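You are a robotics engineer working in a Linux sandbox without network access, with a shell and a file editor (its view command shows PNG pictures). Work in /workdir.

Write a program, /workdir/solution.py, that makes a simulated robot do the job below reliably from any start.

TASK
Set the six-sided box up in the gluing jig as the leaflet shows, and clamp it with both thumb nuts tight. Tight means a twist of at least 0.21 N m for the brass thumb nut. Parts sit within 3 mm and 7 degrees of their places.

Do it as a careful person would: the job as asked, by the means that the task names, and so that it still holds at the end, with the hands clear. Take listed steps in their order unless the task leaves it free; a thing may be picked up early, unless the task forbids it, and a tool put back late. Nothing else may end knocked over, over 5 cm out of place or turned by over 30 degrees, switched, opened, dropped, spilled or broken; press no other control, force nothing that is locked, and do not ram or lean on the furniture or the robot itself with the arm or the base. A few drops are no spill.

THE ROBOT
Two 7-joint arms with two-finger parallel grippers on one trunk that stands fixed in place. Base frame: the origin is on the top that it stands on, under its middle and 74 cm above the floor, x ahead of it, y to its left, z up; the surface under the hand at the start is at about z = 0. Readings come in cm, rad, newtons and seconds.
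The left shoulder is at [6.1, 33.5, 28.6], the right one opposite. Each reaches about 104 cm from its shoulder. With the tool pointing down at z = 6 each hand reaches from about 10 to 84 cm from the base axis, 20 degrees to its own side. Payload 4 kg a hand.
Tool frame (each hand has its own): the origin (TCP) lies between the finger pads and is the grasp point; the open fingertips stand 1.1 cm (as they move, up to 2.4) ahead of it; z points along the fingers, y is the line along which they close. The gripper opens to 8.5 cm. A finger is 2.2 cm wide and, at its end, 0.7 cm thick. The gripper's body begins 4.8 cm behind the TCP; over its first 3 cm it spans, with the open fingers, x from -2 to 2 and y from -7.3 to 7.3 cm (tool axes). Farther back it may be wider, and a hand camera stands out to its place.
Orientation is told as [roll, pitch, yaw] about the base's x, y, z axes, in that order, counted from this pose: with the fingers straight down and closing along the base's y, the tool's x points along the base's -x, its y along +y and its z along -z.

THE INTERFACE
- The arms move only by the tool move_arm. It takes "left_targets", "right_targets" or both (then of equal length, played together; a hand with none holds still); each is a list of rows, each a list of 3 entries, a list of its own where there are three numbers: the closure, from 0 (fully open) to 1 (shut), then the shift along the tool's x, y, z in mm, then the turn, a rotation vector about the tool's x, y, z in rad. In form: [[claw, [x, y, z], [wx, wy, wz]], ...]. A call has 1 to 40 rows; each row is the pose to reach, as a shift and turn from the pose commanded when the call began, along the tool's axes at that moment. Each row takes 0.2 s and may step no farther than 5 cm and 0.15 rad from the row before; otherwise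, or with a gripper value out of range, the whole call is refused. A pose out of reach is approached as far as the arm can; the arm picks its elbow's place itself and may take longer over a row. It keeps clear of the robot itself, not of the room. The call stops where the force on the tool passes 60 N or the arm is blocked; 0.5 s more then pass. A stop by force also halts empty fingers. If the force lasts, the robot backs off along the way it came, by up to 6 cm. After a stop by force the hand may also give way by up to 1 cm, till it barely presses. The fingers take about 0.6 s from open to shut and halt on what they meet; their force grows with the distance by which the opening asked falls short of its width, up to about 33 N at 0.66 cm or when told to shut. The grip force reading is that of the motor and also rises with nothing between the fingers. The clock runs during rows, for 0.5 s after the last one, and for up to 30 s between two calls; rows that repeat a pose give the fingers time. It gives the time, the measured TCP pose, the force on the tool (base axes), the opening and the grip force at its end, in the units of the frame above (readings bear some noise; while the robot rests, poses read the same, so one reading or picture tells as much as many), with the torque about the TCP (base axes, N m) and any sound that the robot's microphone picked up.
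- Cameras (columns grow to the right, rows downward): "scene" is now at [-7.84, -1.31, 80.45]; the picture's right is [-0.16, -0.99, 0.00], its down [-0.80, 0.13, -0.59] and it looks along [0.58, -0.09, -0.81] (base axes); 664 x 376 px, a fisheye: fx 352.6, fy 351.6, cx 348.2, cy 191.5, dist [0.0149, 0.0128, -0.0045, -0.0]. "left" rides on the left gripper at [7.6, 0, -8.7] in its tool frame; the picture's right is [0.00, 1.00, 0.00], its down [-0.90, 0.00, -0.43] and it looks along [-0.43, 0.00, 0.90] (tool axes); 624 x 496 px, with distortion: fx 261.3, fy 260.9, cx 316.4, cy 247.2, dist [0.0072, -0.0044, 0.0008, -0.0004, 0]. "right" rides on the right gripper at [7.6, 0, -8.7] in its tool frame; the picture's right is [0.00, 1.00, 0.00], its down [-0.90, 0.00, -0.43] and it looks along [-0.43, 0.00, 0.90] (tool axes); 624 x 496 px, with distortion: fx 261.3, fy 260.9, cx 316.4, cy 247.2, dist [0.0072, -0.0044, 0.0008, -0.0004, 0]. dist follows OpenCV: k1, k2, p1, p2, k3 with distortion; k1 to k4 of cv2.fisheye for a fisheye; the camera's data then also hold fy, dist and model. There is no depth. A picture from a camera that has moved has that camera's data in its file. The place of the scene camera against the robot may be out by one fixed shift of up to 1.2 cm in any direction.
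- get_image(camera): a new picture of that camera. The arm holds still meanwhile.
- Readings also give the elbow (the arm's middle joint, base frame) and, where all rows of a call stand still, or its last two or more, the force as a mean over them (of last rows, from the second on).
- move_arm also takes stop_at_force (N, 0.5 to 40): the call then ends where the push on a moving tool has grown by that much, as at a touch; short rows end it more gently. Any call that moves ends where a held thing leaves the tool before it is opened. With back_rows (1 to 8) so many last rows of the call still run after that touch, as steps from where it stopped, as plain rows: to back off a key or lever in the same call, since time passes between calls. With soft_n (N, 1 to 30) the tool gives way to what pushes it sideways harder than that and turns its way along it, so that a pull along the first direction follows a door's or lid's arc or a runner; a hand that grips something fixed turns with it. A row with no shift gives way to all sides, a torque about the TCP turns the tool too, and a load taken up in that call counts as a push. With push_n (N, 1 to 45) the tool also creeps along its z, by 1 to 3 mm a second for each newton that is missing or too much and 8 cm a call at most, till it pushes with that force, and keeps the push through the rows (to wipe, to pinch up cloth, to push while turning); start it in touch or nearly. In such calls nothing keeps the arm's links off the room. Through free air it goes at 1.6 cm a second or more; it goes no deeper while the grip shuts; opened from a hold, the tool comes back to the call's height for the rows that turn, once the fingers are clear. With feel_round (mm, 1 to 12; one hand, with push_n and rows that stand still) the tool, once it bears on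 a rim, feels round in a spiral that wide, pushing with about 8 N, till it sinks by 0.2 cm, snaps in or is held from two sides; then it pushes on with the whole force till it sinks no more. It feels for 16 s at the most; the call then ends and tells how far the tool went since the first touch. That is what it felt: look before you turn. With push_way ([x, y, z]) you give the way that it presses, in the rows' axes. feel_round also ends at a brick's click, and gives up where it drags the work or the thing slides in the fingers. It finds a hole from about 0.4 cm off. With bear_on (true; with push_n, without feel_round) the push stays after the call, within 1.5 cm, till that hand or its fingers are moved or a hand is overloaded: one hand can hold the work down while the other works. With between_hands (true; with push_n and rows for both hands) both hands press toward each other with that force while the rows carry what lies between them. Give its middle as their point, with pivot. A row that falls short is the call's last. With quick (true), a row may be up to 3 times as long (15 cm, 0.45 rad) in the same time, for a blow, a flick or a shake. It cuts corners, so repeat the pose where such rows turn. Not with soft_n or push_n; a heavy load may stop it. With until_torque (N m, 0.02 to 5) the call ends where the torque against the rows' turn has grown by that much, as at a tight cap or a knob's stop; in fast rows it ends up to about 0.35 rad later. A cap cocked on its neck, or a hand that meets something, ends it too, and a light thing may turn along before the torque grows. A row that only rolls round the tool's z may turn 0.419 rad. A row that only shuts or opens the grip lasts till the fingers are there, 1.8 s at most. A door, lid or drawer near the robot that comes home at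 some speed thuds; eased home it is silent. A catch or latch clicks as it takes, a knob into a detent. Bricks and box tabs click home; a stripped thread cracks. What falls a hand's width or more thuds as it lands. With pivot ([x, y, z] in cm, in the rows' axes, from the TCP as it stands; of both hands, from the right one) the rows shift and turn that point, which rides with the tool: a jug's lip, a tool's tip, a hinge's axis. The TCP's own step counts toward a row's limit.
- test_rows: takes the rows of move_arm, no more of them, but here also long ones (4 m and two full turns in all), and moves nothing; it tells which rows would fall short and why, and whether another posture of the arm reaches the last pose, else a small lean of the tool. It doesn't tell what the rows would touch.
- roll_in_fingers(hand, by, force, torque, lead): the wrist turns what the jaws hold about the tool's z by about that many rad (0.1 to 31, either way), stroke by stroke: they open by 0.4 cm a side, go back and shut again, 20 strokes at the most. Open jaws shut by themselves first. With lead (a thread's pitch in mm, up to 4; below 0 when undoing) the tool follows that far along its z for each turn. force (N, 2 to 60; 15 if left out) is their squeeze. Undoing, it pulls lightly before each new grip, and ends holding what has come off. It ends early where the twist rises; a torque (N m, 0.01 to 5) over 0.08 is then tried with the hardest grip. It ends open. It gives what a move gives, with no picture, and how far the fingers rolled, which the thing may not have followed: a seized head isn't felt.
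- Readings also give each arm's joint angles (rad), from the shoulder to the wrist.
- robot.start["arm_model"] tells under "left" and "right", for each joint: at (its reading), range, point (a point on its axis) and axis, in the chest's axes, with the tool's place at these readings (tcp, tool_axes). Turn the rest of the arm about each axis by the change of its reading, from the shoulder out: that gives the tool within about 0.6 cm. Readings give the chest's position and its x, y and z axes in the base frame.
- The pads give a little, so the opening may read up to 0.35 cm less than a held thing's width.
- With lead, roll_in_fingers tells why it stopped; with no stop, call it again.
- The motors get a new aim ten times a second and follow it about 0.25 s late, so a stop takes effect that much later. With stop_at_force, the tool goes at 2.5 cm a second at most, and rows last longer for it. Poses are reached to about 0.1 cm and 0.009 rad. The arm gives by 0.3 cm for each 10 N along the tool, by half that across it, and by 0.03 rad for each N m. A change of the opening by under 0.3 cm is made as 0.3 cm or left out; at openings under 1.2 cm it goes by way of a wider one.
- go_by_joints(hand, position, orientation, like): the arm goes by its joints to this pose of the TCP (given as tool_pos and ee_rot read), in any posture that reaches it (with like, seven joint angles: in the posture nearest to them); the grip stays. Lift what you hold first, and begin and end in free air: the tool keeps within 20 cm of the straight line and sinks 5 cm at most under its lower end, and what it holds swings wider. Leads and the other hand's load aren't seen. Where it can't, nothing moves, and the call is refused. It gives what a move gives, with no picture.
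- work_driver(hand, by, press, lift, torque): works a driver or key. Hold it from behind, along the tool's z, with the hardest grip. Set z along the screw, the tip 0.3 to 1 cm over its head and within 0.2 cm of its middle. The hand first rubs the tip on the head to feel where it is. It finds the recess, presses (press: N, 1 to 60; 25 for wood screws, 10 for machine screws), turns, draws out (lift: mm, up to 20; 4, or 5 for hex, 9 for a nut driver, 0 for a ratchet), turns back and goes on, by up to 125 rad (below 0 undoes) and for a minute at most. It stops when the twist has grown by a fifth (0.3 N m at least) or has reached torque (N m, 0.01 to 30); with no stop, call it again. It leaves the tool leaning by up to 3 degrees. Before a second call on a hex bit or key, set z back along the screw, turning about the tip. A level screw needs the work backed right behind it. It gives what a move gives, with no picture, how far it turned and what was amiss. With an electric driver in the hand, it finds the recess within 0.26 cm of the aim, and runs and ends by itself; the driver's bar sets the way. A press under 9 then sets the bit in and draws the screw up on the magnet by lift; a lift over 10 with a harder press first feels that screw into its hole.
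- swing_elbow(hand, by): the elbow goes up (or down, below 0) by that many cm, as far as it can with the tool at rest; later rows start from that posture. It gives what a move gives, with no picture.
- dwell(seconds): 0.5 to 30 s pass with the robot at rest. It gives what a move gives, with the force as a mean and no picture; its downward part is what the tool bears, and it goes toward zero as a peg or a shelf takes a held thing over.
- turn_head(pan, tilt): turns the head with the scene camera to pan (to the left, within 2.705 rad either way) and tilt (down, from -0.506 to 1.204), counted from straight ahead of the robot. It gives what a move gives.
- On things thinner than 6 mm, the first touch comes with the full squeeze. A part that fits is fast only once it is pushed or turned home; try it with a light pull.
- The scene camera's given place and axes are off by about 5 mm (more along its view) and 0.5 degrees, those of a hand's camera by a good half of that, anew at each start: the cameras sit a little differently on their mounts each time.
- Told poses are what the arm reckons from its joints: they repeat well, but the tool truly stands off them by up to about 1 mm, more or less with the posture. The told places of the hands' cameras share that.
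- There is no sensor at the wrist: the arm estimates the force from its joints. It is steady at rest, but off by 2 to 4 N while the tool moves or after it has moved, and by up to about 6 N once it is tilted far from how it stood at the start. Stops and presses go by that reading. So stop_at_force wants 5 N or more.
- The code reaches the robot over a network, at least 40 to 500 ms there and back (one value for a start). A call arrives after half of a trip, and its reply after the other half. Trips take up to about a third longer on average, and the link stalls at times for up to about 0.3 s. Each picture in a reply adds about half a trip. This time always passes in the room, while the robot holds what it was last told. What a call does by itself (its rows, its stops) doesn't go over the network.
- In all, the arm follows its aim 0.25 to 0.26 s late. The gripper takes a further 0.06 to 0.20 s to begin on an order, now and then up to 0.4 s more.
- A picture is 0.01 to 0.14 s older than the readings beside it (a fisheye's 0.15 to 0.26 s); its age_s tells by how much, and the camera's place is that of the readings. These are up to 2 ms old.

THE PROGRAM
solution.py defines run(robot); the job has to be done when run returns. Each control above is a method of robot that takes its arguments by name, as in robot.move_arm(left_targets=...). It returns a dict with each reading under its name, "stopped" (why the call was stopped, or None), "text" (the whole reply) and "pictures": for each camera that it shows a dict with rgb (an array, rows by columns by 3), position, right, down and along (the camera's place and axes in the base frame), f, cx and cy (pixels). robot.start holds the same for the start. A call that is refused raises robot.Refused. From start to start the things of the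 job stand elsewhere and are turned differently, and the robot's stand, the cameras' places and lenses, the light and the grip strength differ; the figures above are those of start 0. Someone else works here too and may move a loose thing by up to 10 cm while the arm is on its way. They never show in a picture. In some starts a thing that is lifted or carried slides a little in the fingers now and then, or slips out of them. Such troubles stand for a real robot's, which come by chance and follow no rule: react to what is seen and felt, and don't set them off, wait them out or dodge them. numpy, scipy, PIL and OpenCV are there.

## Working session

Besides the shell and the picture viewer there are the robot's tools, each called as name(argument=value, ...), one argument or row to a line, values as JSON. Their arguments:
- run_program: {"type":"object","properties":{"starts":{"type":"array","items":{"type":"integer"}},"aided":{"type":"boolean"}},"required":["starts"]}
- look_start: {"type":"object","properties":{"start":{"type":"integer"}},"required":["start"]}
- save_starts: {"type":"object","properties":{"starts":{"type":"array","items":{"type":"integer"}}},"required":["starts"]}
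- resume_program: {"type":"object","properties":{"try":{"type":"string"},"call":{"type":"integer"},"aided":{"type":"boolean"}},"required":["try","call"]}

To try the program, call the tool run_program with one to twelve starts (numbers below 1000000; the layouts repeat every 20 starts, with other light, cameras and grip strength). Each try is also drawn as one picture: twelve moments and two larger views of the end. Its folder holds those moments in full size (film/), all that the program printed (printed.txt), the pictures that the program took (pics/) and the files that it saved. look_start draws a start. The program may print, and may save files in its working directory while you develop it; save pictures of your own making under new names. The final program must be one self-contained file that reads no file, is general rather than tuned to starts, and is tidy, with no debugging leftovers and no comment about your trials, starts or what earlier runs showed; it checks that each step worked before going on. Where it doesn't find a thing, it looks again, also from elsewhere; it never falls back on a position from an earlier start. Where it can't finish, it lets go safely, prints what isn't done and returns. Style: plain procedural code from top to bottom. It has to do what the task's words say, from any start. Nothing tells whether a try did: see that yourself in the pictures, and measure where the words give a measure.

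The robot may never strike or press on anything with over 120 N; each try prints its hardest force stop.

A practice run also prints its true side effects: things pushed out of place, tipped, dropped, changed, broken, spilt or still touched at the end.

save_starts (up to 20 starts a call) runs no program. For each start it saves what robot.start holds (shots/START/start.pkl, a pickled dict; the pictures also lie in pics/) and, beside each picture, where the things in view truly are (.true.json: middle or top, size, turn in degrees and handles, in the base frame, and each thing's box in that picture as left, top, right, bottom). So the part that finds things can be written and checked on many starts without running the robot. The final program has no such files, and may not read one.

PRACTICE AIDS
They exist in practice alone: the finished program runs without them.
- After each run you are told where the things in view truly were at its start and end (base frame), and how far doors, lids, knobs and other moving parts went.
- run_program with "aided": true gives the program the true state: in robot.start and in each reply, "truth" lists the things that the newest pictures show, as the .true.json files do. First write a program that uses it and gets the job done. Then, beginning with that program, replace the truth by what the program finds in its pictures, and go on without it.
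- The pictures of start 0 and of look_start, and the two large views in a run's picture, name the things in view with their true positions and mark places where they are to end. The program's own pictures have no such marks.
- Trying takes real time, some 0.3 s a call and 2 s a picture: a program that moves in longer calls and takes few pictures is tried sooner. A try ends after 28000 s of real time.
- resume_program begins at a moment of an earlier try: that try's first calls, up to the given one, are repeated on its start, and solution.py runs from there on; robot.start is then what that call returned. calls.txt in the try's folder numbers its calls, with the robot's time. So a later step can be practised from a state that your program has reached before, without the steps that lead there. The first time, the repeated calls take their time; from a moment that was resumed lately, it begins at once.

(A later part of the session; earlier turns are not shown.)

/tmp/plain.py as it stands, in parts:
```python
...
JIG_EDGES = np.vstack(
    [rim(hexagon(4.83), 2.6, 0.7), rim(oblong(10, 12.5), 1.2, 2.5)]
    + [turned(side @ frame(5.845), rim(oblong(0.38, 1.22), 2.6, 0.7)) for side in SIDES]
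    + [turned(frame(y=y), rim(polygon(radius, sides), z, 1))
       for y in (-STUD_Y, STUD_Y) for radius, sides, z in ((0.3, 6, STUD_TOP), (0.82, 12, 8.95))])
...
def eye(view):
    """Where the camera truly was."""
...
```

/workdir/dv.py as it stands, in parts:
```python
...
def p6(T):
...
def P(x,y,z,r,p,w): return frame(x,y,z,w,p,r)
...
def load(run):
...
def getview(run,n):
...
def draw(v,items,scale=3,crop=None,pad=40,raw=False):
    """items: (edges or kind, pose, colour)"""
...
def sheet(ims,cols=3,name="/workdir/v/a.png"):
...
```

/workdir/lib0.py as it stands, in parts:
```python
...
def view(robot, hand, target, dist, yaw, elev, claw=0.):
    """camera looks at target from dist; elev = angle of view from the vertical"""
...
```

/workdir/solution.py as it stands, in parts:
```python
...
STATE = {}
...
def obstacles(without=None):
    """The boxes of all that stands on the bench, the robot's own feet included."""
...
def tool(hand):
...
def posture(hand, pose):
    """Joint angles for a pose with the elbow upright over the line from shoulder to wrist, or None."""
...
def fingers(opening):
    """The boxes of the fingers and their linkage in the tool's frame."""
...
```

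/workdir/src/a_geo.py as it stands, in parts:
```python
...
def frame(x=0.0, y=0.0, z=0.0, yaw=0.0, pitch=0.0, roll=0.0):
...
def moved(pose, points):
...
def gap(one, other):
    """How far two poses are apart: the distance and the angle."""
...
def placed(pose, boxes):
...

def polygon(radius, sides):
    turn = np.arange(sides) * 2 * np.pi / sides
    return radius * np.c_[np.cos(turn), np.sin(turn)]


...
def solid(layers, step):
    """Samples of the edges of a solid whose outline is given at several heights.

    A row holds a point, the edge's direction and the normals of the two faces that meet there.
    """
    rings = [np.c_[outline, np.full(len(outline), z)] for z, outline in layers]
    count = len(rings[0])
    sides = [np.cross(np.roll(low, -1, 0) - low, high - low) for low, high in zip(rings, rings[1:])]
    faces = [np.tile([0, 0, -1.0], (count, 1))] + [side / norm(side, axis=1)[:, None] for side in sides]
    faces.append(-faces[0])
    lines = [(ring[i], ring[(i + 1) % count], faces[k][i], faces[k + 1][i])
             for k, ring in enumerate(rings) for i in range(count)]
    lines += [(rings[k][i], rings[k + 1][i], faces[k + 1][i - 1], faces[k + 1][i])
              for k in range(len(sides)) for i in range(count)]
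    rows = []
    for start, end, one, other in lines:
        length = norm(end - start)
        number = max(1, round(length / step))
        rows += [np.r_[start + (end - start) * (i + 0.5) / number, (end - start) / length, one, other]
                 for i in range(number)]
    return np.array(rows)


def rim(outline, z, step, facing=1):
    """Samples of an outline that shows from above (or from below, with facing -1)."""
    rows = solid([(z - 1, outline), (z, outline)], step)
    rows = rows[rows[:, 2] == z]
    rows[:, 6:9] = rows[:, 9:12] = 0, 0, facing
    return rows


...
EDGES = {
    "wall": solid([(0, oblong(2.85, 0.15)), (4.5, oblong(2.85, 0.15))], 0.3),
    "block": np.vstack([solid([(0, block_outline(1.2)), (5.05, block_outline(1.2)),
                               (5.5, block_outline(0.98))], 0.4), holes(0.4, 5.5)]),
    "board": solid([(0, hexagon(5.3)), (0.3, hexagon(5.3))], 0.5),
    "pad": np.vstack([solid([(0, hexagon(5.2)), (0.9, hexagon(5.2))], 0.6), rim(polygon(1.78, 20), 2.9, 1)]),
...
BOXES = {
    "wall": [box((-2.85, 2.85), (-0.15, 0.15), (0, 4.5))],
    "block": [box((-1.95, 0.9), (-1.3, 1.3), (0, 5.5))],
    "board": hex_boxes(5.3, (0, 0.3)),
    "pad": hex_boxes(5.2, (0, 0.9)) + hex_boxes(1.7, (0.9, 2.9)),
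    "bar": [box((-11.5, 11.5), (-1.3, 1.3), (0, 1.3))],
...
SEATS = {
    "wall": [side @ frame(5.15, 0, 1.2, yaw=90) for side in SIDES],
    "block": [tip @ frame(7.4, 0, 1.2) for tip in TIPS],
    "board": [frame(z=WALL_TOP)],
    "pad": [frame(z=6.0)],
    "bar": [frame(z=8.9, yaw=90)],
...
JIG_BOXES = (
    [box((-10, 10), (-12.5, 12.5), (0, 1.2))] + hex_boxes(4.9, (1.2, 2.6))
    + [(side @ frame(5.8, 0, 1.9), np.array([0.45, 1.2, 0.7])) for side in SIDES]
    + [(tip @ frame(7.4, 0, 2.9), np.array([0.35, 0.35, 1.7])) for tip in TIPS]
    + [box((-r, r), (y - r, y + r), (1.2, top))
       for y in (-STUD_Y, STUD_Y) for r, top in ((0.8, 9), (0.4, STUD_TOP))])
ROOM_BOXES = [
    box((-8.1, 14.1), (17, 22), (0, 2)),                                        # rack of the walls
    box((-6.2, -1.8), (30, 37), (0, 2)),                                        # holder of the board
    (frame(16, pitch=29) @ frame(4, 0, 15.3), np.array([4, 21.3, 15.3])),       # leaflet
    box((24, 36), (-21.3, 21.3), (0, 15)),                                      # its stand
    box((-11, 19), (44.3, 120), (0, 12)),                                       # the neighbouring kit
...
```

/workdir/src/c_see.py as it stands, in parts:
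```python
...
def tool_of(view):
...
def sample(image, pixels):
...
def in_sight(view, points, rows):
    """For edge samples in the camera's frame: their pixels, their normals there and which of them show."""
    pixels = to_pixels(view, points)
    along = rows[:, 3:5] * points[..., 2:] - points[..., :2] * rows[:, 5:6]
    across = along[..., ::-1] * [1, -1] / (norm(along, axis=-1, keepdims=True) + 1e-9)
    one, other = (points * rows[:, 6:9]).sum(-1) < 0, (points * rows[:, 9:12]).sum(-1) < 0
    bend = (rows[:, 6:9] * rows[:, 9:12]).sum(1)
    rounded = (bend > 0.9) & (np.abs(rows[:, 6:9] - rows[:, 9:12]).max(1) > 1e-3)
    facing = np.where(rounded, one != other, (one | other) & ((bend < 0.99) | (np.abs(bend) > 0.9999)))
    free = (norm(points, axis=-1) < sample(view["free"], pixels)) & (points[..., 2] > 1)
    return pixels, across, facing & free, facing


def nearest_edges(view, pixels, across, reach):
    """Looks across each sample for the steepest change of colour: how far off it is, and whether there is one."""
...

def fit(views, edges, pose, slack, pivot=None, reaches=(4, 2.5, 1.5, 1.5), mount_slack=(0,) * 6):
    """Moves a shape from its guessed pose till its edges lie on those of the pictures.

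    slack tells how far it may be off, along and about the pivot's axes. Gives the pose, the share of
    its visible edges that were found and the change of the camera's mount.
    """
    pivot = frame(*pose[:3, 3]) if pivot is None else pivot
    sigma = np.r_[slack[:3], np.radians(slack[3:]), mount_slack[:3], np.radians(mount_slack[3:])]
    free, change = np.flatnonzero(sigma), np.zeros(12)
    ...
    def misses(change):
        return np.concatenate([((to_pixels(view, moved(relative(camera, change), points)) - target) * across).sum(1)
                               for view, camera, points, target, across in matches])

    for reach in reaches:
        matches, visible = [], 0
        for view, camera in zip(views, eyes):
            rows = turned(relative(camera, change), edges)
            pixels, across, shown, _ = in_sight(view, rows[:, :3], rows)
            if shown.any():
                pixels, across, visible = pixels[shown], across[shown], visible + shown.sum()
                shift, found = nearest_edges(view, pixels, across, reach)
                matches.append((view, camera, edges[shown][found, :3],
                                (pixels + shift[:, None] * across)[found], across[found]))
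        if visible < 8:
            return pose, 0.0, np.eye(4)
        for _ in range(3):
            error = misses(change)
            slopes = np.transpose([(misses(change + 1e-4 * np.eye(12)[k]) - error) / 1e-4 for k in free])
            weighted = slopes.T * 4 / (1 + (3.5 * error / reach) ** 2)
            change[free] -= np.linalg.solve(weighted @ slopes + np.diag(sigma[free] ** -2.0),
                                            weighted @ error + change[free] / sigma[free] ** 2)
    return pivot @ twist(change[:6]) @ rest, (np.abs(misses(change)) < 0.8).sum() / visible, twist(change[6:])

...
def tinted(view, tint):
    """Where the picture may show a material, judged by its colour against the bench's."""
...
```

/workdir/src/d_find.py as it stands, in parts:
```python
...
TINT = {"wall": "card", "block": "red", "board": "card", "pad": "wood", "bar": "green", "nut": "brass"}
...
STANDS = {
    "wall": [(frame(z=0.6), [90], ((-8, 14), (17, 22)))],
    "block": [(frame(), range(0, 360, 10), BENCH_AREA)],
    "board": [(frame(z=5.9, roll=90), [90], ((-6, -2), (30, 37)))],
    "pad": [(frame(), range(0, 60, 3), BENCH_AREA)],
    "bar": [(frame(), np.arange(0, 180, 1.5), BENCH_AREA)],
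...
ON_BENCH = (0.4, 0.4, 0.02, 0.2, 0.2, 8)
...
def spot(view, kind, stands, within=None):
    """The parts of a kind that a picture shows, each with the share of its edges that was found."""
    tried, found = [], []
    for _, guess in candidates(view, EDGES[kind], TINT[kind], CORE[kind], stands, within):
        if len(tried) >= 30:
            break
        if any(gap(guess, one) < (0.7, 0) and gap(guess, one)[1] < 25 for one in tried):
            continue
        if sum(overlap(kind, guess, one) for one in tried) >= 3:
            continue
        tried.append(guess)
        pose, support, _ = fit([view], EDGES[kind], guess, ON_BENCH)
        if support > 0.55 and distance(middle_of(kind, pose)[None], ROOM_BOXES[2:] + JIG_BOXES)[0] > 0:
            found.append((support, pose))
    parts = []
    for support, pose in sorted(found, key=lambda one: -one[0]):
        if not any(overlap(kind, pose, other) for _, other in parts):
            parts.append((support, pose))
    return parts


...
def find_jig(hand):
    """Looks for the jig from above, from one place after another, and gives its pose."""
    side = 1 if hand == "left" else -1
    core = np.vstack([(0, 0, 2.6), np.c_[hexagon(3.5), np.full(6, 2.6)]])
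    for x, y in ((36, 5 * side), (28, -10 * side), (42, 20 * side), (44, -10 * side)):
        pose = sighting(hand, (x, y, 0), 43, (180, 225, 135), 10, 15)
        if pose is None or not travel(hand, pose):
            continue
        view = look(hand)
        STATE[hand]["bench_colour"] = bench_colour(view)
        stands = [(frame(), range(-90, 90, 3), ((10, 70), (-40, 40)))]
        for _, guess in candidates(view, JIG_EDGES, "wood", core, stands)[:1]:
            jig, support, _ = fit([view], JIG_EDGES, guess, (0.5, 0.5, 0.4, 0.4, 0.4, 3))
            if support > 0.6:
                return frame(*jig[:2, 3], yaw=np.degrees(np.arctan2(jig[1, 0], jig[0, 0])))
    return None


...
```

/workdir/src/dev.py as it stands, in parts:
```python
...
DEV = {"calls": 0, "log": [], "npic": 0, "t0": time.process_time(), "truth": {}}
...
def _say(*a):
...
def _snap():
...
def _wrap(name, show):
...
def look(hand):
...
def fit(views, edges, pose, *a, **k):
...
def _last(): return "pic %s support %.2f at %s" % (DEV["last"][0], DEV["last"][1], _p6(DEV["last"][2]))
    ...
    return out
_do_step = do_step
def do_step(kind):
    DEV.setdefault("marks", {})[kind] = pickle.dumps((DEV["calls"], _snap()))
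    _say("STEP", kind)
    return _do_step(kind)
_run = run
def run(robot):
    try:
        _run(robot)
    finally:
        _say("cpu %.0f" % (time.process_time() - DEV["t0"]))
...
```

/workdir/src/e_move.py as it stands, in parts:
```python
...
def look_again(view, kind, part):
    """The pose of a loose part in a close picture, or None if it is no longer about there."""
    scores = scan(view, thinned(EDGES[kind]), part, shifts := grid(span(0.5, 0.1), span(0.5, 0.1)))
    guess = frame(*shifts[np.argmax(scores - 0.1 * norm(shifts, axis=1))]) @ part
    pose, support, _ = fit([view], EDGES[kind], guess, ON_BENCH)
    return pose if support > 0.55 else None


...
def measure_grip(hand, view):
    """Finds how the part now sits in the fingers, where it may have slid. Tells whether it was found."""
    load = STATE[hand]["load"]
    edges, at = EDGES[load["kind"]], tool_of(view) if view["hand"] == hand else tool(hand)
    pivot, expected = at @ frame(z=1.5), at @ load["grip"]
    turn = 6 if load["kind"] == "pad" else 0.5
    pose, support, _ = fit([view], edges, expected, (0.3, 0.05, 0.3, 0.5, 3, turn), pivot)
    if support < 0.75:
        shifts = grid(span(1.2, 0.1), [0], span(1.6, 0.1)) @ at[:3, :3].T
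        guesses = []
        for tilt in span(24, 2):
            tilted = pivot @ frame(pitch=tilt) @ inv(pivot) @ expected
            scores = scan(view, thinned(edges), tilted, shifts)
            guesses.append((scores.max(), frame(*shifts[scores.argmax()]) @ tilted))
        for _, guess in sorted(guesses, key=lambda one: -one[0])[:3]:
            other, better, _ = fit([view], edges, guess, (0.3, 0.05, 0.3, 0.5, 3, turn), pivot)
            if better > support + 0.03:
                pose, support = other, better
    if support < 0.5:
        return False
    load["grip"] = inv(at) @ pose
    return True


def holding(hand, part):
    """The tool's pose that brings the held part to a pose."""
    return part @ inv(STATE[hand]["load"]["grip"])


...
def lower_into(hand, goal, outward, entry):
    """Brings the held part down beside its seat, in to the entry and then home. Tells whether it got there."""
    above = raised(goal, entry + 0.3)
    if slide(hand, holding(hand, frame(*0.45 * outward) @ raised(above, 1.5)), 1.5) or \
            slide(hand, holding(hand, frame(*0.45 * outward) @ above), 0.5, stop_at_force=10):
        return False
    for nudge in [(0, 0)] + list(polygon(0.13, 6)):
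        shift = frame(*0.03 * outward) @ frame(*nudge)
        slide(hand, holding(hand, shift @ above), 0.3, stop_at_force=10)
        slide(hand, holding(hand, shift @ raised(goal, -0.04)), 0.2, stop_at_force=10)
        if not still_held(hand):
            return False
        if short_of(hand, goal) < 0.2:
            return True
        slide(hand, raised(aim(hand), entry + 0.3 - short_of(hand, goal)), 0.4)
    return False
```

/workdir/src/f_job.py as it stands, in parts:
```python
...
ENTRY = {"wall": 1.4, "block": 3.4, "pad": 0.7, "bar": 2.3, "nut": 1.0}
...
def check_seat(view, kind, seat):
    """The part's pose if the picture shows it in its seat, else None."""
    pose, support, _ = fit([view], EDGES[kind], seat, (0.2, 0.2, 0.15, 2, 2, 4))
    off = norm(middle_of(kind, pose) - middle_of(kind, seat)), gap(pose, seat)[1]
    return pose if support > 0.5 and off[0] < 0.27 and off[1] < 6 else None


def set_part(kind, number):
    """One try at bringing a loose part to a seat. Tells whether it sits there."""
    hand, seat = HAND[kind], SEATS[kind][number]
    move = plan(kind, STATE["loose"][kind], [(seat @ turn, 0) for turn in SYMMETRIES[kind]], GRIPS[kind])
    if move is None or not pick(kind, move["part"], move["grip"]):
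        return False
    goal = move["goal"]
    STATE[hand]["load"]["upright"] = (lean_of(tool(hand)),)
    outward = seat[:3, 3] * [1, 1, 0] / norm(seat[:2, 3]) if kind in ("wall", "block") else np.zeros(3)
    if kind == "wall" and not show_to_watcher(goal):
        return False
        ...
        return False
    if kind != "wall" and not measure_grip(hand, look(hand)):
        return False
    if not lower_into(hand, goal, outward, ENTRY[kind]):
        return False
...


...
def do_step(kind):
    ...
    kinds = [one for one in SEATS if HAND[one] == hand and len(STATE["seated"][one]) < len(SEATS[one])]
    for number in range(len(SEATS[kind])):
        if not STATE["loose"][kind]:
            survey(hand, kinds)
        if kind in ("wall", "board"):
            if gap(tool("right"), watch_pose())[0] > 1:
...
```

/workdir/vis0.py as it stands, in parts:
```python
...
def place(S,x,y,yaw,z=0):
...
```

View /workdir/v/a.png

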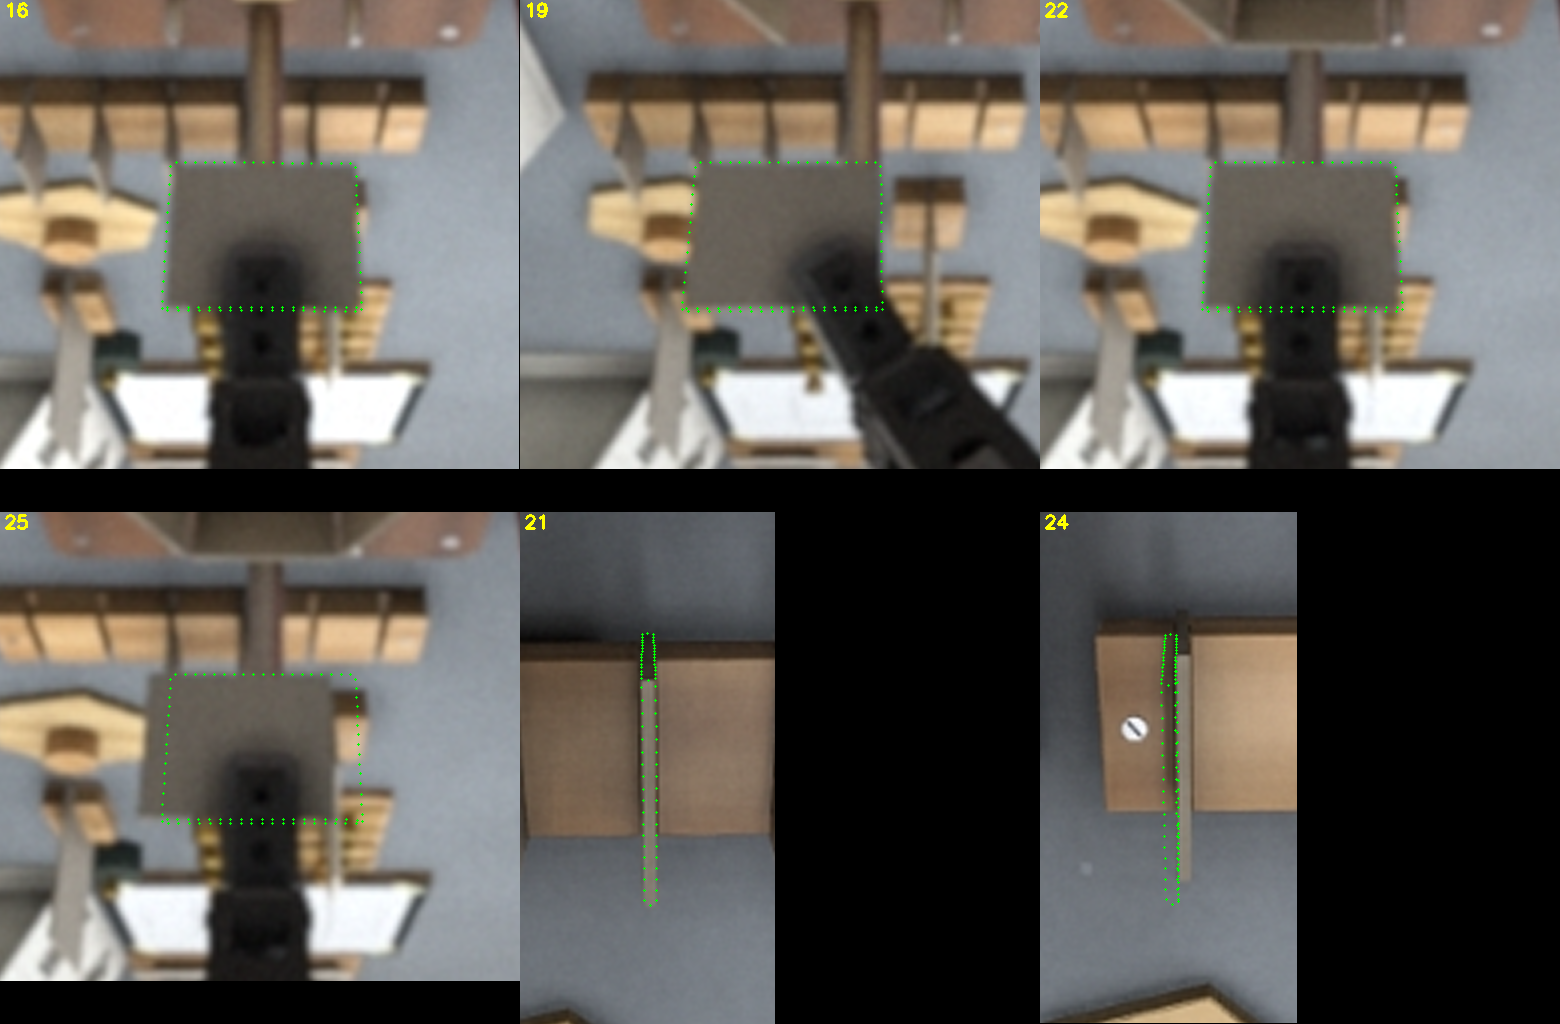

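```bash
cd /workdir && cat > lg.py <<'EOF'
import sys
from dv import *
dev,_=load(int(sys.argv[1]) if sys.argv[1].isdigit() else sys.argv[1])
a,b=int(sys.argv[2]),int(sys.argv[3])
for l in dev["log"]:
    if a<=l[0]<=b: print(l[0],l[1][:8],{k:v for k,v in l[2].items() if k not in("position","orientation","like","hand")} or "","%.0f"%l[3],l[4][0],l[5],l[6],l[7],l[8],(l[9] or "")[:50])
EOF
python3 lg.py 5 43 84; sed -n 50,70p runs/005_start0/calls.txt | cut -c1-150
```

```text
43 move_arm  118 l (-5.22 41.91 33.15 | -179.8 -0.0 0.2) [2.2, 0.3, -0.1] 8.51 [-0.1, -0.11, 0.02, 1.89, 0.0, 1.36, 0.11] 
44 move_arm  120 r (-5.08 -30.02 33.03 | -179.9 -0.1 -0.2) [1.5, 1.8, -1.8] 8.51 [0.1, -0.12, 0.2, 1.89, 0.02, 1.36, 0.09] 
45 move_arm  124 r (-0.07 -18.69 23.27 | 179.8 30.3 -90.0) [0.8, -2.8, -0.5] 8.51 [0.01, 0.18, 0.28, 2.09, -0.62, 1.13, -0.95] 
46 move_arm  128 l (-6.18 19.52 12.98 | -180.0 0.2 -89.6) [2.0, 0.8, 1.6] 8.51 [0.36, 0.33, -0.38, 2.17, 0.2, 0.66, 0.7] 
47 go_by_jo  130 l (-6.11 19.52 12.92 | -180.0 0.1 -90.1) [0.5, -0.4, 0.6] 8.51 [0.63, 0.3, -0.03, 2.18, 0.02, 0.65, 0.9] 
49 move_arm  132 l (-6.11 19.51 12.93 | -180.0 0.1 -90.2) [0.5, -0.3, 0.6] 1.68 [0.63, 0.3, -0.04, 2.18, 0.02, 0.65, 0.9] 
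50 move_arm  134 l (-6.07 19.51 10.88 | -180.0 0.1 -90.2) [3.4, 0.8, 0.8] 1.68 [0.63, 0.35, -0.04, 2.21, 0.02, 0.58, 0.89] 
51 move_arm {'stop_at_force': 10} 136 l (-6.07 19.49 5.91 | -180.0 0.1 -90.2) [2.4, 1.0, 0.7] 1.68 [0.64, 0.49, -0.03, 2.26, 0.04, 0.39, 0.88] 
52 move_arm  138 l (-6.06 19.48 5.93 | -180.0 0.1 -90.2) [2.4, 1.0, 0.9] 0.29 [0.64, 0.49, -0.03, 2.26, 0.04, 0.39, 0.88] 
53 move_arm  139 l (-6.09 19.50 7.95 | -179.9 0.1 -90.1) [2.2, 0.8, -1.2] 0.29 [0.63, 0.43, -0.04, 2.24, 0.04, 0.47, 0.88] 
54 move_arm  141 l (-6.03 19.49 13.01 | -180.0 0.1 -90.1) [0.9, 2.3, 0.4] 0.29 [0.61, 0.3, -0.05, 2.18, 0.03, 0.65, 0.89] 
55 move_arm  146 l (-0.02 -0.01 18.31 | -179.9 0.2 0.0) [3.2, 0.5, 1.2] 0.29 [1.04, 0.56, 0.24, 1.52, -0.15, 1.08, -0.77] 
57 move_arm  150 l (4.87 2.69 13.50 | 179.4 -0.4 -60.0) [1.6, 0.6, 0.4] 0.29 [0.77, 0.64, -0.02, 1.54, 0.0, 0.96, 0.26] 
58 move_arm  151 l (4.81 2.76 9.76 | 179.5 -0.4 -59.8) [1.0, 0.6, 2.2] 0.29 [0.77, 0.69, -0.02, 1.58, 0.0, 0.86, 0.26] 
59 move_arm {'stop_at_force': 10} 153 l (4.83 2.72 8.23 | 179.5 -0.4 -59.8) [2.7, 0.4, 3.0] 0.29 [0.76, 0.72, -0.02, 1.59, 0.01, 0.83, 0.26] 
60 move_arm {'stop_at_force': 10} 154 l (4.48 2.52 8.26 | 179.5 -0.4 -59.8) [3.3, -0.4, 0.3] 0.29 [0.77, 0.72, -0.02, 1.6, 0.0, 0.82, 0.25] 
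61 move_arm {'stop_at_force': 10} 156 l (4.52 2.50 7.85 | 179.5 -0.4 -59.8) [1.2, 0.4, 2.7] 0.29 [0.77, 0.72, -0.02, 1.6, 0.01, 0.81, 0.25] stopped in row 6 (left hand): the force on the too
62 move_arm  157 l (4.48 2.54 8.19 | 179.5 -0.4 -59.8) [4.0, 0.2, 1.2] 0.29 [0.77, 0.72, -0.03, 1.6, 0.01, 0.82, 0.25] 
63 move_arm {'stop_at_force': 10} 158 l (4.57 2.56 8.16 | 179.5 -0.4 -59.8) [3.3, 0.7, 2.7] 0.29 [0.77, 0.72, -0.03, 1.6, 0.01, 0.82, 0.25] 
64 move_arm {'stop_at_force': 10} 160 l (4.56 2.56 7.84 | 179.5 -0.7 -60.0) [3.1, 1.2, 1.7] 0.29 [0.77, 0.72, -0.03, 1.6, 0.01, 0.81, 0.26] stopped in row 6 (left hand): the force on the too
65 move_arm  161 l (4.54 2.56 8.21 | 179.8 -0.3 -60.0) [1.4, 0.7, 1.0] 0.29 [0.78, 0.72, -0.02, 1.6, 0.01, 0.82, 0.25] 
66 move_arm {'stop_at_force': 10} 162 l (4.58 2.67 8.20 | 179.8 -0.3 -60.0) [0.7, -1.1, 0.5] 0.29 [0.77, 0.72, -0.02, 1.6, 0.01, 0.82, 0.25] 
67 move_arm {'stop_at_force': 10} 165 l (4.48 2.65 6.48 | 179.7 -0.3 -60.0) [1.1, -0.2, 3.0] 0.29 [0.78, 0.74, -0.02, 1.61, 0.01, 0.78, 0.25] 
68 move_arm  166 l (4.47 2.65 6.47 | 180.0 0.1 -60.0) [3.0, 0.1, 2.1] 1.68 [0.78, 0.75, -0.02, 1.61, 0.02, 0.79, 0.24] 
69 move_arm  168 l (4.54 2.67 13.46 | 179.7 -0.1 -60.0) [1.0, 0.8, 1.4] 1.68 [0.77, 0.64, -0.03, 1.54, 0.02, 0.96, 0.25] 
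70 move_arm  169 l (4.54 2.67 13.43 | 179.7 -0.1 -60.0) [1.1, 0.7, 1.5] 8.48 [0.77, 0.64, -0.03, 1.54, 0.02, 0.96, 0.25] 
72 move_arm  178 l (-2.44 17.33 12.81 | 179.9 30.3 -90.3) [2.6, -1.2, 1.0] 8.48 [0.89, 0.64, -0.03, 1.74, 0.35, 1.21, 0.46] 
73 go_by_jo  179 l (-2.43 17.32 12.69 | 179.9 30.2 -90.3) [2.6, -0.2, 1.0] 8.48 [0.89, 0.65, -0.03, 1.74, 0.35, 1.21, 0.46] 
75 move_arm  181 l (-2.44 17.31 12.69 | 179.9 30.2 -89.9) [1.8, -1.0, 1.6] 1.73 [0.89, 0.65, -0.03, 1.73, 0.35, 1.21, 0.45] 
76 move_arm  182 l (-2.47 17.36 10.69 | 179.9 30.2 -89.9) [1.2, -0.3, 1.7] 1.73 [0.89, 0.68, -0.03, 1.75, 0.36, 1.17, 0.43] 
77 move_arm {'stop_at_force': 10} 185 l (-2.47 17.31 5.73 | 179.8 30.2 -89.9) [4.0, -0.1, 3.1] 1.73 [0.9, 0.78, -0.02, 1.77, 0.38, 1.05, 0.39] 
78 move_arm  186 l (-2.47 17.32 5.73 | 179.8 30.2 -89.9) [3.9, -0.2, 3.2] 0.29 [0.9, 0.78, -0.02, 1.77, 0.38, 1.05, 0.39] 
79 move_arm  188 l (-2.42 17.30 7.69 | 179.9 30.2 -89.9) [3.2, -0.2, -0.6] 0.29 [0.89, 0.74, -0.03, 1.76, 0.37, 1.1, 0.4] 
80 move_arm  189 l (-2.47 17.35 12.75 | 179.8 30.2 -89.9) [2.3, -1.5, -0.4] 0.29 [0.88, 0.65, -0.04, 1.74, 0.35, 1.22, 0.45] 
81 move_arm  194 l (0.00 0.00 18.17 | -179.5 30.2 -179.8) [-2.4, 1.4, 1.9] 0.29 [0.96, 0.49, -0.32, 1.85, 0.92, 0.85, 1.28] 
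82 go_by_jo  196 l (-0.04 -0.01 18.19 | 179.9 30.3 179.9) [-2.0, 2.0, 2.3] 0.29 [1.16, 0.47, -0.04, 1.85, 0.77, 0.77, 1.39] 
84 move_arm  198 l (-2.26 5.65 13.38 | -179.6 30.2 179.8) [-1.6, 1.1, 0.3] 0.29 [1.22, 0.46, 0.04, 2.11, 0.97, 0.57, 1.13] 
50 133.6 s move_arm
51 136.5 s move_arm
52 137.9 s move_arm
53 139.4 s move_arm
54 140.8 s move_arm
55 145.7 s move_arm
56 145.9 s get_image
57 149.9 s move_arm
58 151.4 s move_arm
59 153.0 s move_arm
60 154.3 s move_arm
61 156.1 s move_arm
62 157.1 s move_arm
63 158.2 s move_arm
64 160.1 s move_arm
65 161.2 s move_arm
66 162.2 s move_arm
67 164.9 s move_arm
68 166.1 s move_arm
69 167.8 s move_arm
70 169.4 s move_arm
```

```bash
cd /workdir && cat > x.py <<'EOF'
from dv import *
ims=[]
for n in (17,23):
    v=getview(5,n)
    ims.append(draw(v,[(JIG_EDGES[JIG_EDGES[:,2]==2.6],np.eye(4),G)],4,pad=20,raw=True))
sheet(ims,1)
EOF
python3 x.py
```

```text
(no output)
```

View /workdir/v/a.png

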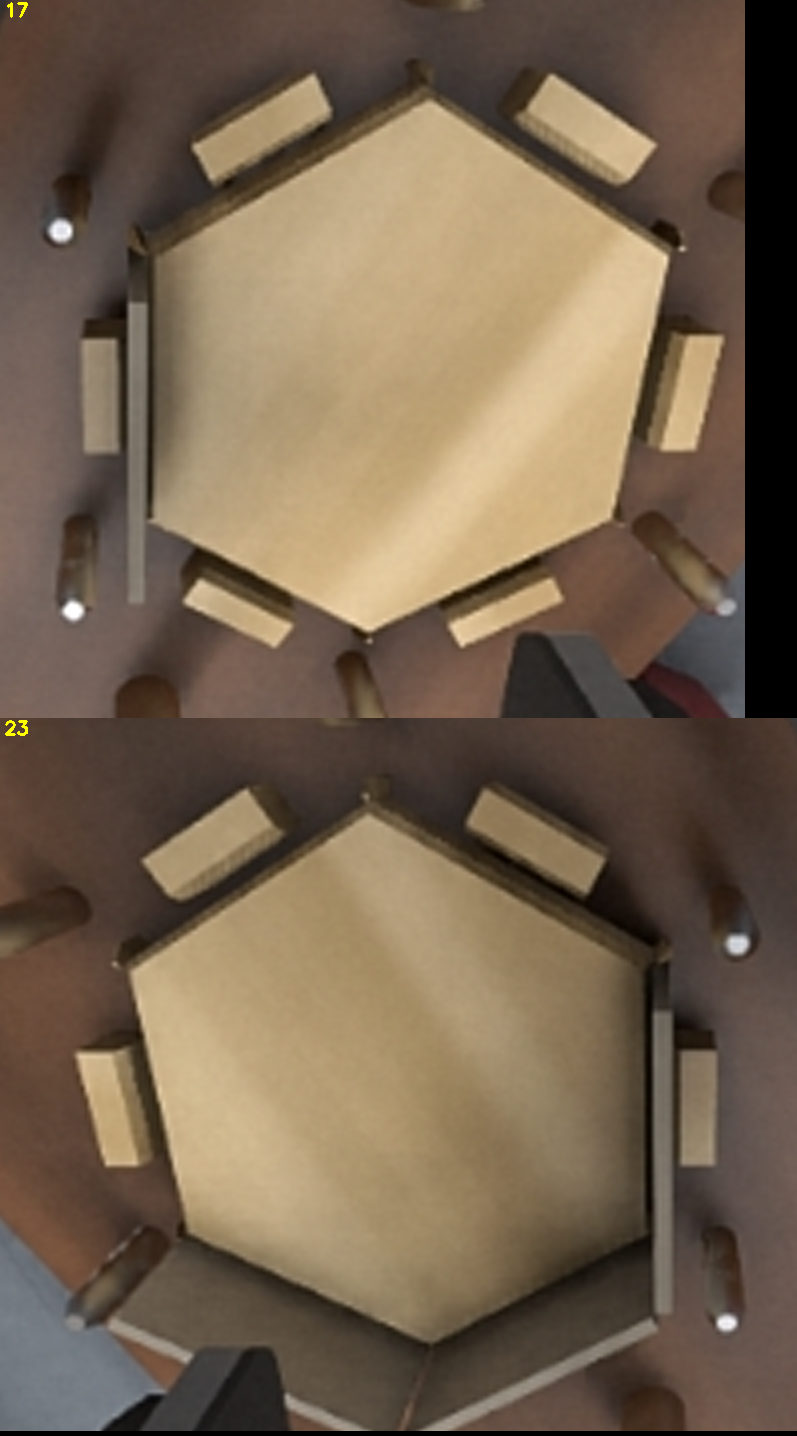

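```bash
cd /workdir && python3 - <<'EOF'
import re
def sub(path, old, new, cnt=1):
    s=open(path).read()
    assert old in s, (path, old)
    open(path,"w").write(s.replace(old,new,cnt))

sub("src/a_geo.py", '''    A row holds a point, the edge's direction and the normals of the two faces that meet there.
    """
    rings = [np.c_[outline, np.full(len(outline), z)] for z, outline in layers]
    count = len(rings[0])
    sides = [np.cross(np.roll(low, -1, 0) - low, high - low) for low, high in zip(rings, rings[1:])]
    faces = [np.tile([0, 0, -1.0], (count, 1))] + [side / norm(side, axis=1)[:, None] for side in sides]
    faces.append(-faces[0])
    lines = [(ring[i], ring[(i + 1) % count], faces[k][i], faces[k + 1][i])
             for k, ring in enumerate(rings) for i in range(count)]
    lines += [(rings[k][i], rings[k + 1][i], faces[k + 1][i - 1], faces[k + 1][i])
              for k in range(len(sides)) for i in range(count)]
    rows = []
    for start, end, one, other in lines:
        length = norm(end - start)
        number = max(1, round(length / step))
        rows += [np.r_[start + (end - start) * (i + 0.5) / number, (end - start) / length, one, other]
                 for i in range(number)]
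    return np.array(rows)
''','''    A row holds a point, the edge's direction and the normals of the two faces that meet there,
    each as long as its face is wide.
    """
    rings = [np.c_[outline, np.full(len(outline), z)] for z, outline in layers]
    count, outline = len(rings[0]), layers[0][1]
    sides = [np.cross(np.roll(low, -1, 0) - low, high - low) for low, high in zip(rings, rings[1:])]
    top = np.tile([0, 0, np.prod(np.ptp(outline, axis=0))], (count, 1))
    faces = [-top] + sides + [top]
    lines = [(ring[i], ring[(i + 1) % count], faces[k][i], faces[k + 1][i])
             for k, ring in enumerate(rings) for i in range(count)]
    lines += [(rings[k][i], rings[k + 1][i], faces[k + 1][i - 1], faces[k + 1][i])
              for k in range(len(sides)) for i in range(count)]
    rows = []
    for start, end, one, other in lines:
        length = norm(end - start)
        number = max(1, round(length / step))
        rows += [np.r_[start + (end - start) * (i + 0.5) / number, np.r_[end - start, one, other] / length]
                 for i in range(number)]
    return np.array(rows)
''')
sub("src/a_geo.py","rows[:, 6:9] = rows[:, 9:12] = 0, 0, facing","rows[:, 6:9] = rows[:, 9:12] = 0, 0, 9 * facing")
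sub("src/a_geo.py",'''def polygon(''','''def hidden(place, points, boxes):
    """Which points lie behind a box, as seen from a place."""
    covered, nearly = np.zeros(len(points), bool), 1 - 0.3 / norm(points - place, axis=1)
    for middle, half in boxes:
        start, way = (place - middle[:3, 3]) @ middle[:3, :3], (points - place) @ middle[:3, :3] + 1e-9
        one, other = (-half - start) / way, (half - start) / way
        enters, leaves = np.minimum(one, other).max(1), np.maximum(one, other).min(1)
        covered |= (enters < leaves) & (enters > 0) & (enters < nearly)
    return covered


def polygon(''')
sub("src/c_see.py",'''    one, other = (points * rows[:, 6:9]).sum(-1) < 0, (points * rows[:, 9:12]).sum(-1) < 0
    bend = (rows[:, 6:9] * rows[:, 9:12]).sum(1)
    rounded = (bend > 0.9) & (np.abs(rows[:, 6:9] - rows[:, 9:12]).max(1) > 1e-3)
    facing = np.where(rounded, one != other, (one | other) & ((bend < 0.99) | (np.abs(bend) > 0.9999)))
    free = (norm(points, axis=-1) < sample(view["free"], pixels)) & (points[..., 2] > 1)
''','''    away = norm(points, axis=-1)
    one, other = (-view["lens"][0] * (points * rows[:, k:k + 3]).sum(-1) / away ** 2 for k in (6, 9))
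    bend = (rows[:, 6:9] * rows[:, 9:12]).sum(1) / norm(rows[:, 6:9], axis=1) / norm(rows[:, 9:12], axis=1)
    crease = (np.minimum(one, other) > 2.2) & ((bend < 0.9) | (norm(rows[:, 6:9], axis=1) > 8.9))
    facing = (one * other < 0) | crease
    free = (away < sample(view["free"], pixels)) & (points[..., 2] > 1)
''')
sub("src/c_see.py","def fit(views, edges, pose, slack, pivot=None, reaches=(4, 2.5, 1.5, 1.5), mount_slack=(0,) * 6):","def fit(views, edges, pose, slack, cover=(), tint=None, pivot=None, reaches=(4, 2.5, 1.5, 1.5), mount_slack=(0,) * 6):")
sub("src/c_see.py",'''            pixels, across, shown, _ = in_sight(view, rows[:, :3], rows)
            if shown.any():
                pixels, across, visible = pixels[shown], across[shown], visible + shown.sum()
                shift, found = nearest_edges(view, pixels, across, reach)
''','''            pixels, across, shown, _ = in_sight(view, rows[:, :3], rows)
            shown[shown] = ~hidden(camera[:3, 3], moved(camera, rows[shown, :3]), cover)
            if shown.any():
                pixels, across, visible = pixels[shown], across[shown], visible + shown.sum()
                shift, found = nearest_edges(view, pixels, across, reach)
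                if tint and reach < 2:
                    found &= np.any([sample(tinted(view, tint), pixels + side * across) for side in (-2, 2)], axis=0)
''')
sub("src/d_find.py","fit([view], EDGES[kind], guess, ON_BENCH)","fit([view], EDGES[kind], guess, ON_BENCH, JIG_BOXES + ROOM_BOXES, TINT[kind])")
sub("src/e_move.py",'''    guess = frame(*shifts[np.argmax(scores - 0.1 * norm(shifts, axis=1))]) @ part
    pose, support, _ = fit([view], EDGES[kind], guess, ON_BENCH)
''','''    guesses = [part] + [frame(*shifts[k]) @ part for k in np.argsort(-scores)[:12:3]]
    pose, support, _ = max((fit([view], EDGES[kind], guess, ON_BENCH, obstacles(without=part), TINT[kind])
                            for guess in guesses), key=lambda one: one[1])
''')
sub("src/e_move.py",'''    turn = 6 if load["kind"] == "pad" else 0.5
    pose, support, _ = fit([view], edges, expected, (0.3, 0.05, 0.3, 0.5, 3, turn), pivot)
''','''    slack = 0.3, 0, 0.3, 0, 3, 6 if load["kind"] == "pad" else 0
    cover = [] if view["hand"] == hand else placed(at, [(middle, half + 0.15) for middle, half in fingers(0.3)])
    pose, support, _ = fit([view], edges, expected, slack, cover, TINT[load["kind"]], pivot)
''')
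sub("src/e_move.py","fit([view], edges, guess, (0.3, 0.05, 0.3, 0.5, 3, turn), pivot)",'fit([view], edges, guess, slack, cover, TINT[load["kind"]], pivot)')
sub("src/e_move.py","    for nudge in [(0, 0)] + list(polygon(0.13, 6)):\n        shift = frame(*0.03 * outward) @ frame(*nudge)\n",
"    for nudge in [(0, 0), (0.1, 0), (-0.1, 0), (0, 0.1), (0, -0.1), (0.2, 0), (-0.2, 0)]:\n        shift = frame(*goal[:3, :2] @ nudge)\n")
sub("src/e_move.py",'''def holding(hand, part):''','''def jig_in(view):
    """Where a close picture shows the jig, which takes up the arm's small errors in this posture."""
    load = STATE[view["hand"]]["load"]
    cover = obstacles() + placed(tool_of(view) @ load["grip"], BOXES[load["kind"]])
    pose, support, _ = fit([view], JIG_EDGES, np.eye(4), (0.1, 0.1, 0, 0, 0, 0.2), cover, reaches=(3, 2, 1.5))
    return pose if support > 0.5 else np.eye(4)


def holding(hand, part):''')
sub("src/f_job.py",'''    if kind != "wall" and not measure_grip(hand, look(hand)):
        return False
    if not lower_into(hand, goal, outward, ENTRY[kind]):''','''    view = look(hand)
    if kind != "wall" and not measure_grip(hand, view):
        return False
    if not lower_into(hand, jig_in(view) @ goal, outward, ENTRY[kind]):''')
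sub("src/f_job.py","fit([view], EDGES[kind], seat, (0.2, 0.2, 0.15, 2, 2, 4))","fit([view], EDGES[kind], seat, (0.2, 0.2, 0.15, 2, 2, 4), obstacles(), TINT[kind])")
sub("src/f_job.py",'''    for number in range(len(SEATS[kind])):
        if not''','''    for number in range(len(SEATS[kind])):
        if number in STATE["seated"][kind]:
            continue
        if not''')
sub("src/dev.py",'''_do_step = do_step
def do_step(kind):
    DEV.setdefault("marks", {})[kind] = pickle.dumps((DEV["calls"], _snap()))
    _say("STEP", kind)
    return _do_step(kind)
_run = run
def run(robot):
    try:
        _run(robot)
''','''_wrap("jig_in", lambda o, v: _last())
def _marked(name):
    inner = globals()[name]
    def outer(*a):
        DEV.setdefault("marks", {})[DEV["calls"]] = pickle.dumps(_snap())
        _say("MARK", name, *[x for x in a if isinstance(x, (str, int))])
        return inner(*a)
    globals()[name] = outer
for _n in ("set_part", "lay_board", "do_step", "screw_down"): _marked(_n)
RESUME = None
def _resume(robot):
    import glob
    marks = pickle.load(open(glob.glob("/workdir/runs/%03d_*/dev.pkl" % RESUME[0])[0], "rb"))["marks"]
    STATE.clear(); STATE.update(pickle.loads(marks[RESUME[1]]), robot=robot)
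    DEV["calls"] = RESUME[1]
_run = run
def run(robot):
    global begin, set_up
    if RESUME:
        begin, set_up = _resume, lambda: True
    try:
        _run(robot)
''')
EOF
cat > build.sh <<'EOF'
#!/bin/sh
# build.sh            plain
# build.sh dev [run call]
cd /workdir/src; cat [a-h]_*.py > ../solution.py
if [ -n "$1" ]; then cat dev.py >> ../solution.py; fi
if [ -n "$3" ]; then echo "RESUME = ($2, $3)" >> ../solution.py; fi
if [ -n "$4" ]; then cat $4 >> ../solution.py; fi
cd ..; python3 -m py_compile solution.py
EOF
cat > x.py <<'EOF'
from dv import *
for n in (16,19,22,25):
    v=getview(5,n)
    g=STATE["left"]["load"]["grip"]
    print(n,measure_grip("left",v),p6(inv(g)@STATE["left"]["load"]["grip"]))
    at=tool("left");pose=at@STATE["left"]["load"]["grip"]
    print(fit([v],EDGES["wall"],pose,(.3,0,.3,0,3,0),placed(at,fingers(0.3)),"card",at)[1])
for n,p in ((15,P(-6.11,19.53,.6,0,0,90)),(18,P(-2.47,19.53,.6,0,0,90)),(21,P(8.28,19.53,0.6,0,0,90)),(24,P(11.89,19.55,0.6,0,0,90))):
    v=getview(5,n)
    p=min(STATE["loose"]["wall"],key=lambda q:gap(q,p)[0])
    q=look_again(v,"wall",p); print(n,p6(q),fit([v],EDGES["wall"],q,ON_BENCH,obstacles(p),"card")[1])
for n in (13,14):
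    v=getview(5,n)
    for k in ("wall","board","pad"): print(n,k,["%.2f%s"%(s,p6(p)) for s,p in spot(v,k,STANDS[k])])
EOF
python3 x.py
```

```text
16 True (0.06 0.00 0.03 | 0.0 -0.3 -0.0)
0.7258064516129032
19 True (-0.05 -0.00 -0.01 | 0.0 0.6 0.0)
0.864406779661017
22 True (-0.00 0.00 0.04 | 0.0 0.3 0.0)
0.746031746031746
25 True (-0.69 0.00 -0.07 | 0.0 -0.4 0.0)
0.7258064516129032
15 (-6.05 19.50 0.60 | 0.1 0.0 89.8) 0.7323943661971831
18 (-2.48 19.54 0.60 | 0.0 0.0 90.3) 0.8450704225352113
21 (8.35 19.57 0.60 | 0.2 -0.0 90.2) 0.7464788732394366
24 (11.94 19.58 0.60 | 0.3 -0.0 89.7) 0.8591549295774648
13 wall ['0.99(-6.10 19.53 0.60 | -0.0 -0.0 90.1)', '0.99(-2.46 19.53 0.60 | 0.0 0.0 90.0)', '0.96(4.76 19.52 0.60 | 0.1 0.0 90.0)', '0.96(11.99 19.53 0.59 | -0.0 0.1 90.1)', '0.73(8.39 19.52 0.60 | -0.2 -0.0 90.6)']
13 board ['0.98(-4.23 33.59 5.92 | 89.9 -0.0 90.0)']
13 pad ['0.85(12.62 35.41 -0.02 | -0.2 0.1 16.0)']
14 wall ['0.93(11.92 19.55 0.60 | -0.0 0.0 89.9)', '0.86(8.31 19.53 0.60 | 0.0 -0.0 89.9)', '0.84(4.70 19.52 0.60 | -0.0 0.0 89.4)']
14 board ['0.93(-4.28 33.51 5.90 | 89.9 -0.1 89.2)']
14 pad ['0.96(12.57 35.49 -0.03 | -0.2 -0.1 16.0)']
```

```bash
cd /workdir && ./build.sh dev
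```

```text
(no output)
```

run_program(
  starts=[0],
  aided=true,
)

```text
start 0: the program ran to its end; ended at 189 s after 83 calls; force stops 0; side effects: hex wall is still touched; picture: runs/006_start0/film.png
truly, at the start (base frame, cm): small wall board middle [31.0, 13.5, 2.9], turned -90.0 degrees; small wall board middle [34.6, 13.5, 2.9], turned -90.0 degrees; small wall board middle [38.2, 13.5, 2.9], turned -90.0 degrees; small wall board middle [41.8, 13.5, 2.9], turned -90.0 degrees; small wall board middle [45.4, 13.5, 2.9], turned -90.0 degrees; small wall board middle [49.0, 13.5, 2.9], turned -90.0 degrees; red corner block middle [19.4, -4.8, 2.8], turned -33.0 degrees; red corner block middle [37.1, -46.7, 2.8], turned 114.0 degrees; red corner block middle [29.2, -27.5, 2.8], turned 129.0 degrees; red corner block middle [25.4, -1.6, 2.8], turned -174.0 degrees; red corner block middle [25.5, -44.2, 2.8], turned 141.0 degrees; red corner block middle [23.4, -19.6, 2.8], turned -117.0 degrees; six-sided bottom board middle [33.0, 27.5, 5.9], turned -180.0 degrees; pressing pad middle [49.7, 29.4, 1.5], turned 166.0 degrees; green clamp bar middle [56.5, -42.5, 0.7], turned -54.0 degrees; brass thumb nut middle [40.6, -30.7, 0.9], turned 72.0 degrees
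truly, at the end (base frame, cm): small wall board middle [41.5, -3.6, 5.4], turned -60.0 degrees; small wall board middle [34.6, 13.5, 2.9], turned -90.0 degrees; small wall board middle [38.2, 13.5, 2.9], turned -90.0 degrees; small wall board middle [41.8, 13.5, 2.9], turned -90.0 degrees; small wall board middle [45.4, 13.5, 2.9], turned -90.0 degrees; small wall board middle [49.0, 13.5, 2.9], turned -90.0 degrees; red corner block middle [19.4, -4.8, 2.8], turned -33.0 degrees; red corner block middle [37.1, -46.7, 2.8], turned 114.0 degrees; red corner block middle [29.2, -27.5, 2.8], turned 129.0 degrees; red corner block middle [25.4, -1.6, 2.8], turned -174.0 degrees; red corner block middle [25.5, -44.2, 2.8], turned 141.0 degrees; red corner block middle [23.4, -19.6, 2.8], turned -117.0 degrees; six-sided bottom board middle [33.0, 27.5, 5.9], turned -180.0 degrees; pressing pad middle [49.7, 29.4, 1.5], turned 166.0 degrees; green clamp bar middle [56.5, -42.5, 0.7], turned -54.0 degrees; brass thumb nut middle [40.6, -30.7, 0.9], turned 72.0 degrees
2, 1.5, 1.3] 0.29 stopped in row 7 (left hand): the force on the tool changed by as much as was asked; the commanded pose now lies on the row's line, as far along as the tool got ["stopped in row 7 (left hand): the force on the tool changed by as much as was asked; the commanded pose now lies on the row's line, as far along as the tool got"]
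[70 169s] move_arm left (4.40 2.61 7.66 | -179.7 0.3 -60.0) [0.9, 0.8, 0.8] 0.29 stopped in row 7 (left hand): the force on the tool changed by as much as was asked; the commanded pose now lies on the row's line, as far along as the tool got ["stopped in row 7 (left hand): the force on the tool changed by as much as was asked; the commanded pose now lies on the row's line, as far along as the tool got"]
[73 173s] move_arm left (4.39 2.63 7.64 | 179.9 0.4 -59.8) [0.9, 1.0, 2.5] 0.29 stopped in row 7 (left hand): the force on the tool changed by as much as was asked; the commanded pose now lies on the row's line, as far along as the tool got ["stopped in row 7 (left hand): the force on the tool changed by as much as was asked; the commanded pose now lies on the row's line, as far along as the tool got"]
[76 178s] move_arm left (4.38 2.71 7.60 | 179.9 0.4 -59.6) [2.1, 0.2, 2.1] 0.29 stopped in row 7 (left hand): the force on the tool changed by as much as was asked; the commanded pose now lies on the row's line, as far along as the tool got ["stopped in row 7 (left hand): the force on the tool changed by as much as was asked; the commanded pose now lies on the row's line, as far along as the tool got"]
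[79 182s] move_arm left (4.35 2.77 7.57 | 179.9 0.7 -60.3) [0.6, 0.7, -0.4] 0.29 stopped in row 8 (left hand): the force on the tool changed by as much as was asked; the commanded pose now lies on the row's line, as far along as the tool got ["stopped in row 8 (left hand): the force on the tool changed by as much as was asked; the commanded pose now lies on the row's line, as far along as the tool got"]
[82 187s] move_arm left (4.55 2.41 7.33 | 180.0 -0.1 -60.2) [1.5, 1.4, -0.3] 0.29 stopped in row 10 (left hand): the force on the tool changed by as much as was asked; the commanded pose now lies on the row's line, as far along as the tool got ["stopped in row 10 (left hand): the force on the tool changed by as much as was asked; the commanded pose now lies on the row's line, as far along as the tool got"]
[83 189s] lower_into False off (-0.37 -0.02 1.74 | 0.0 0.5 -0.3) force [1.1, -2.6, -0.8]
Not done: wall
[83 189s] cpu 7
```

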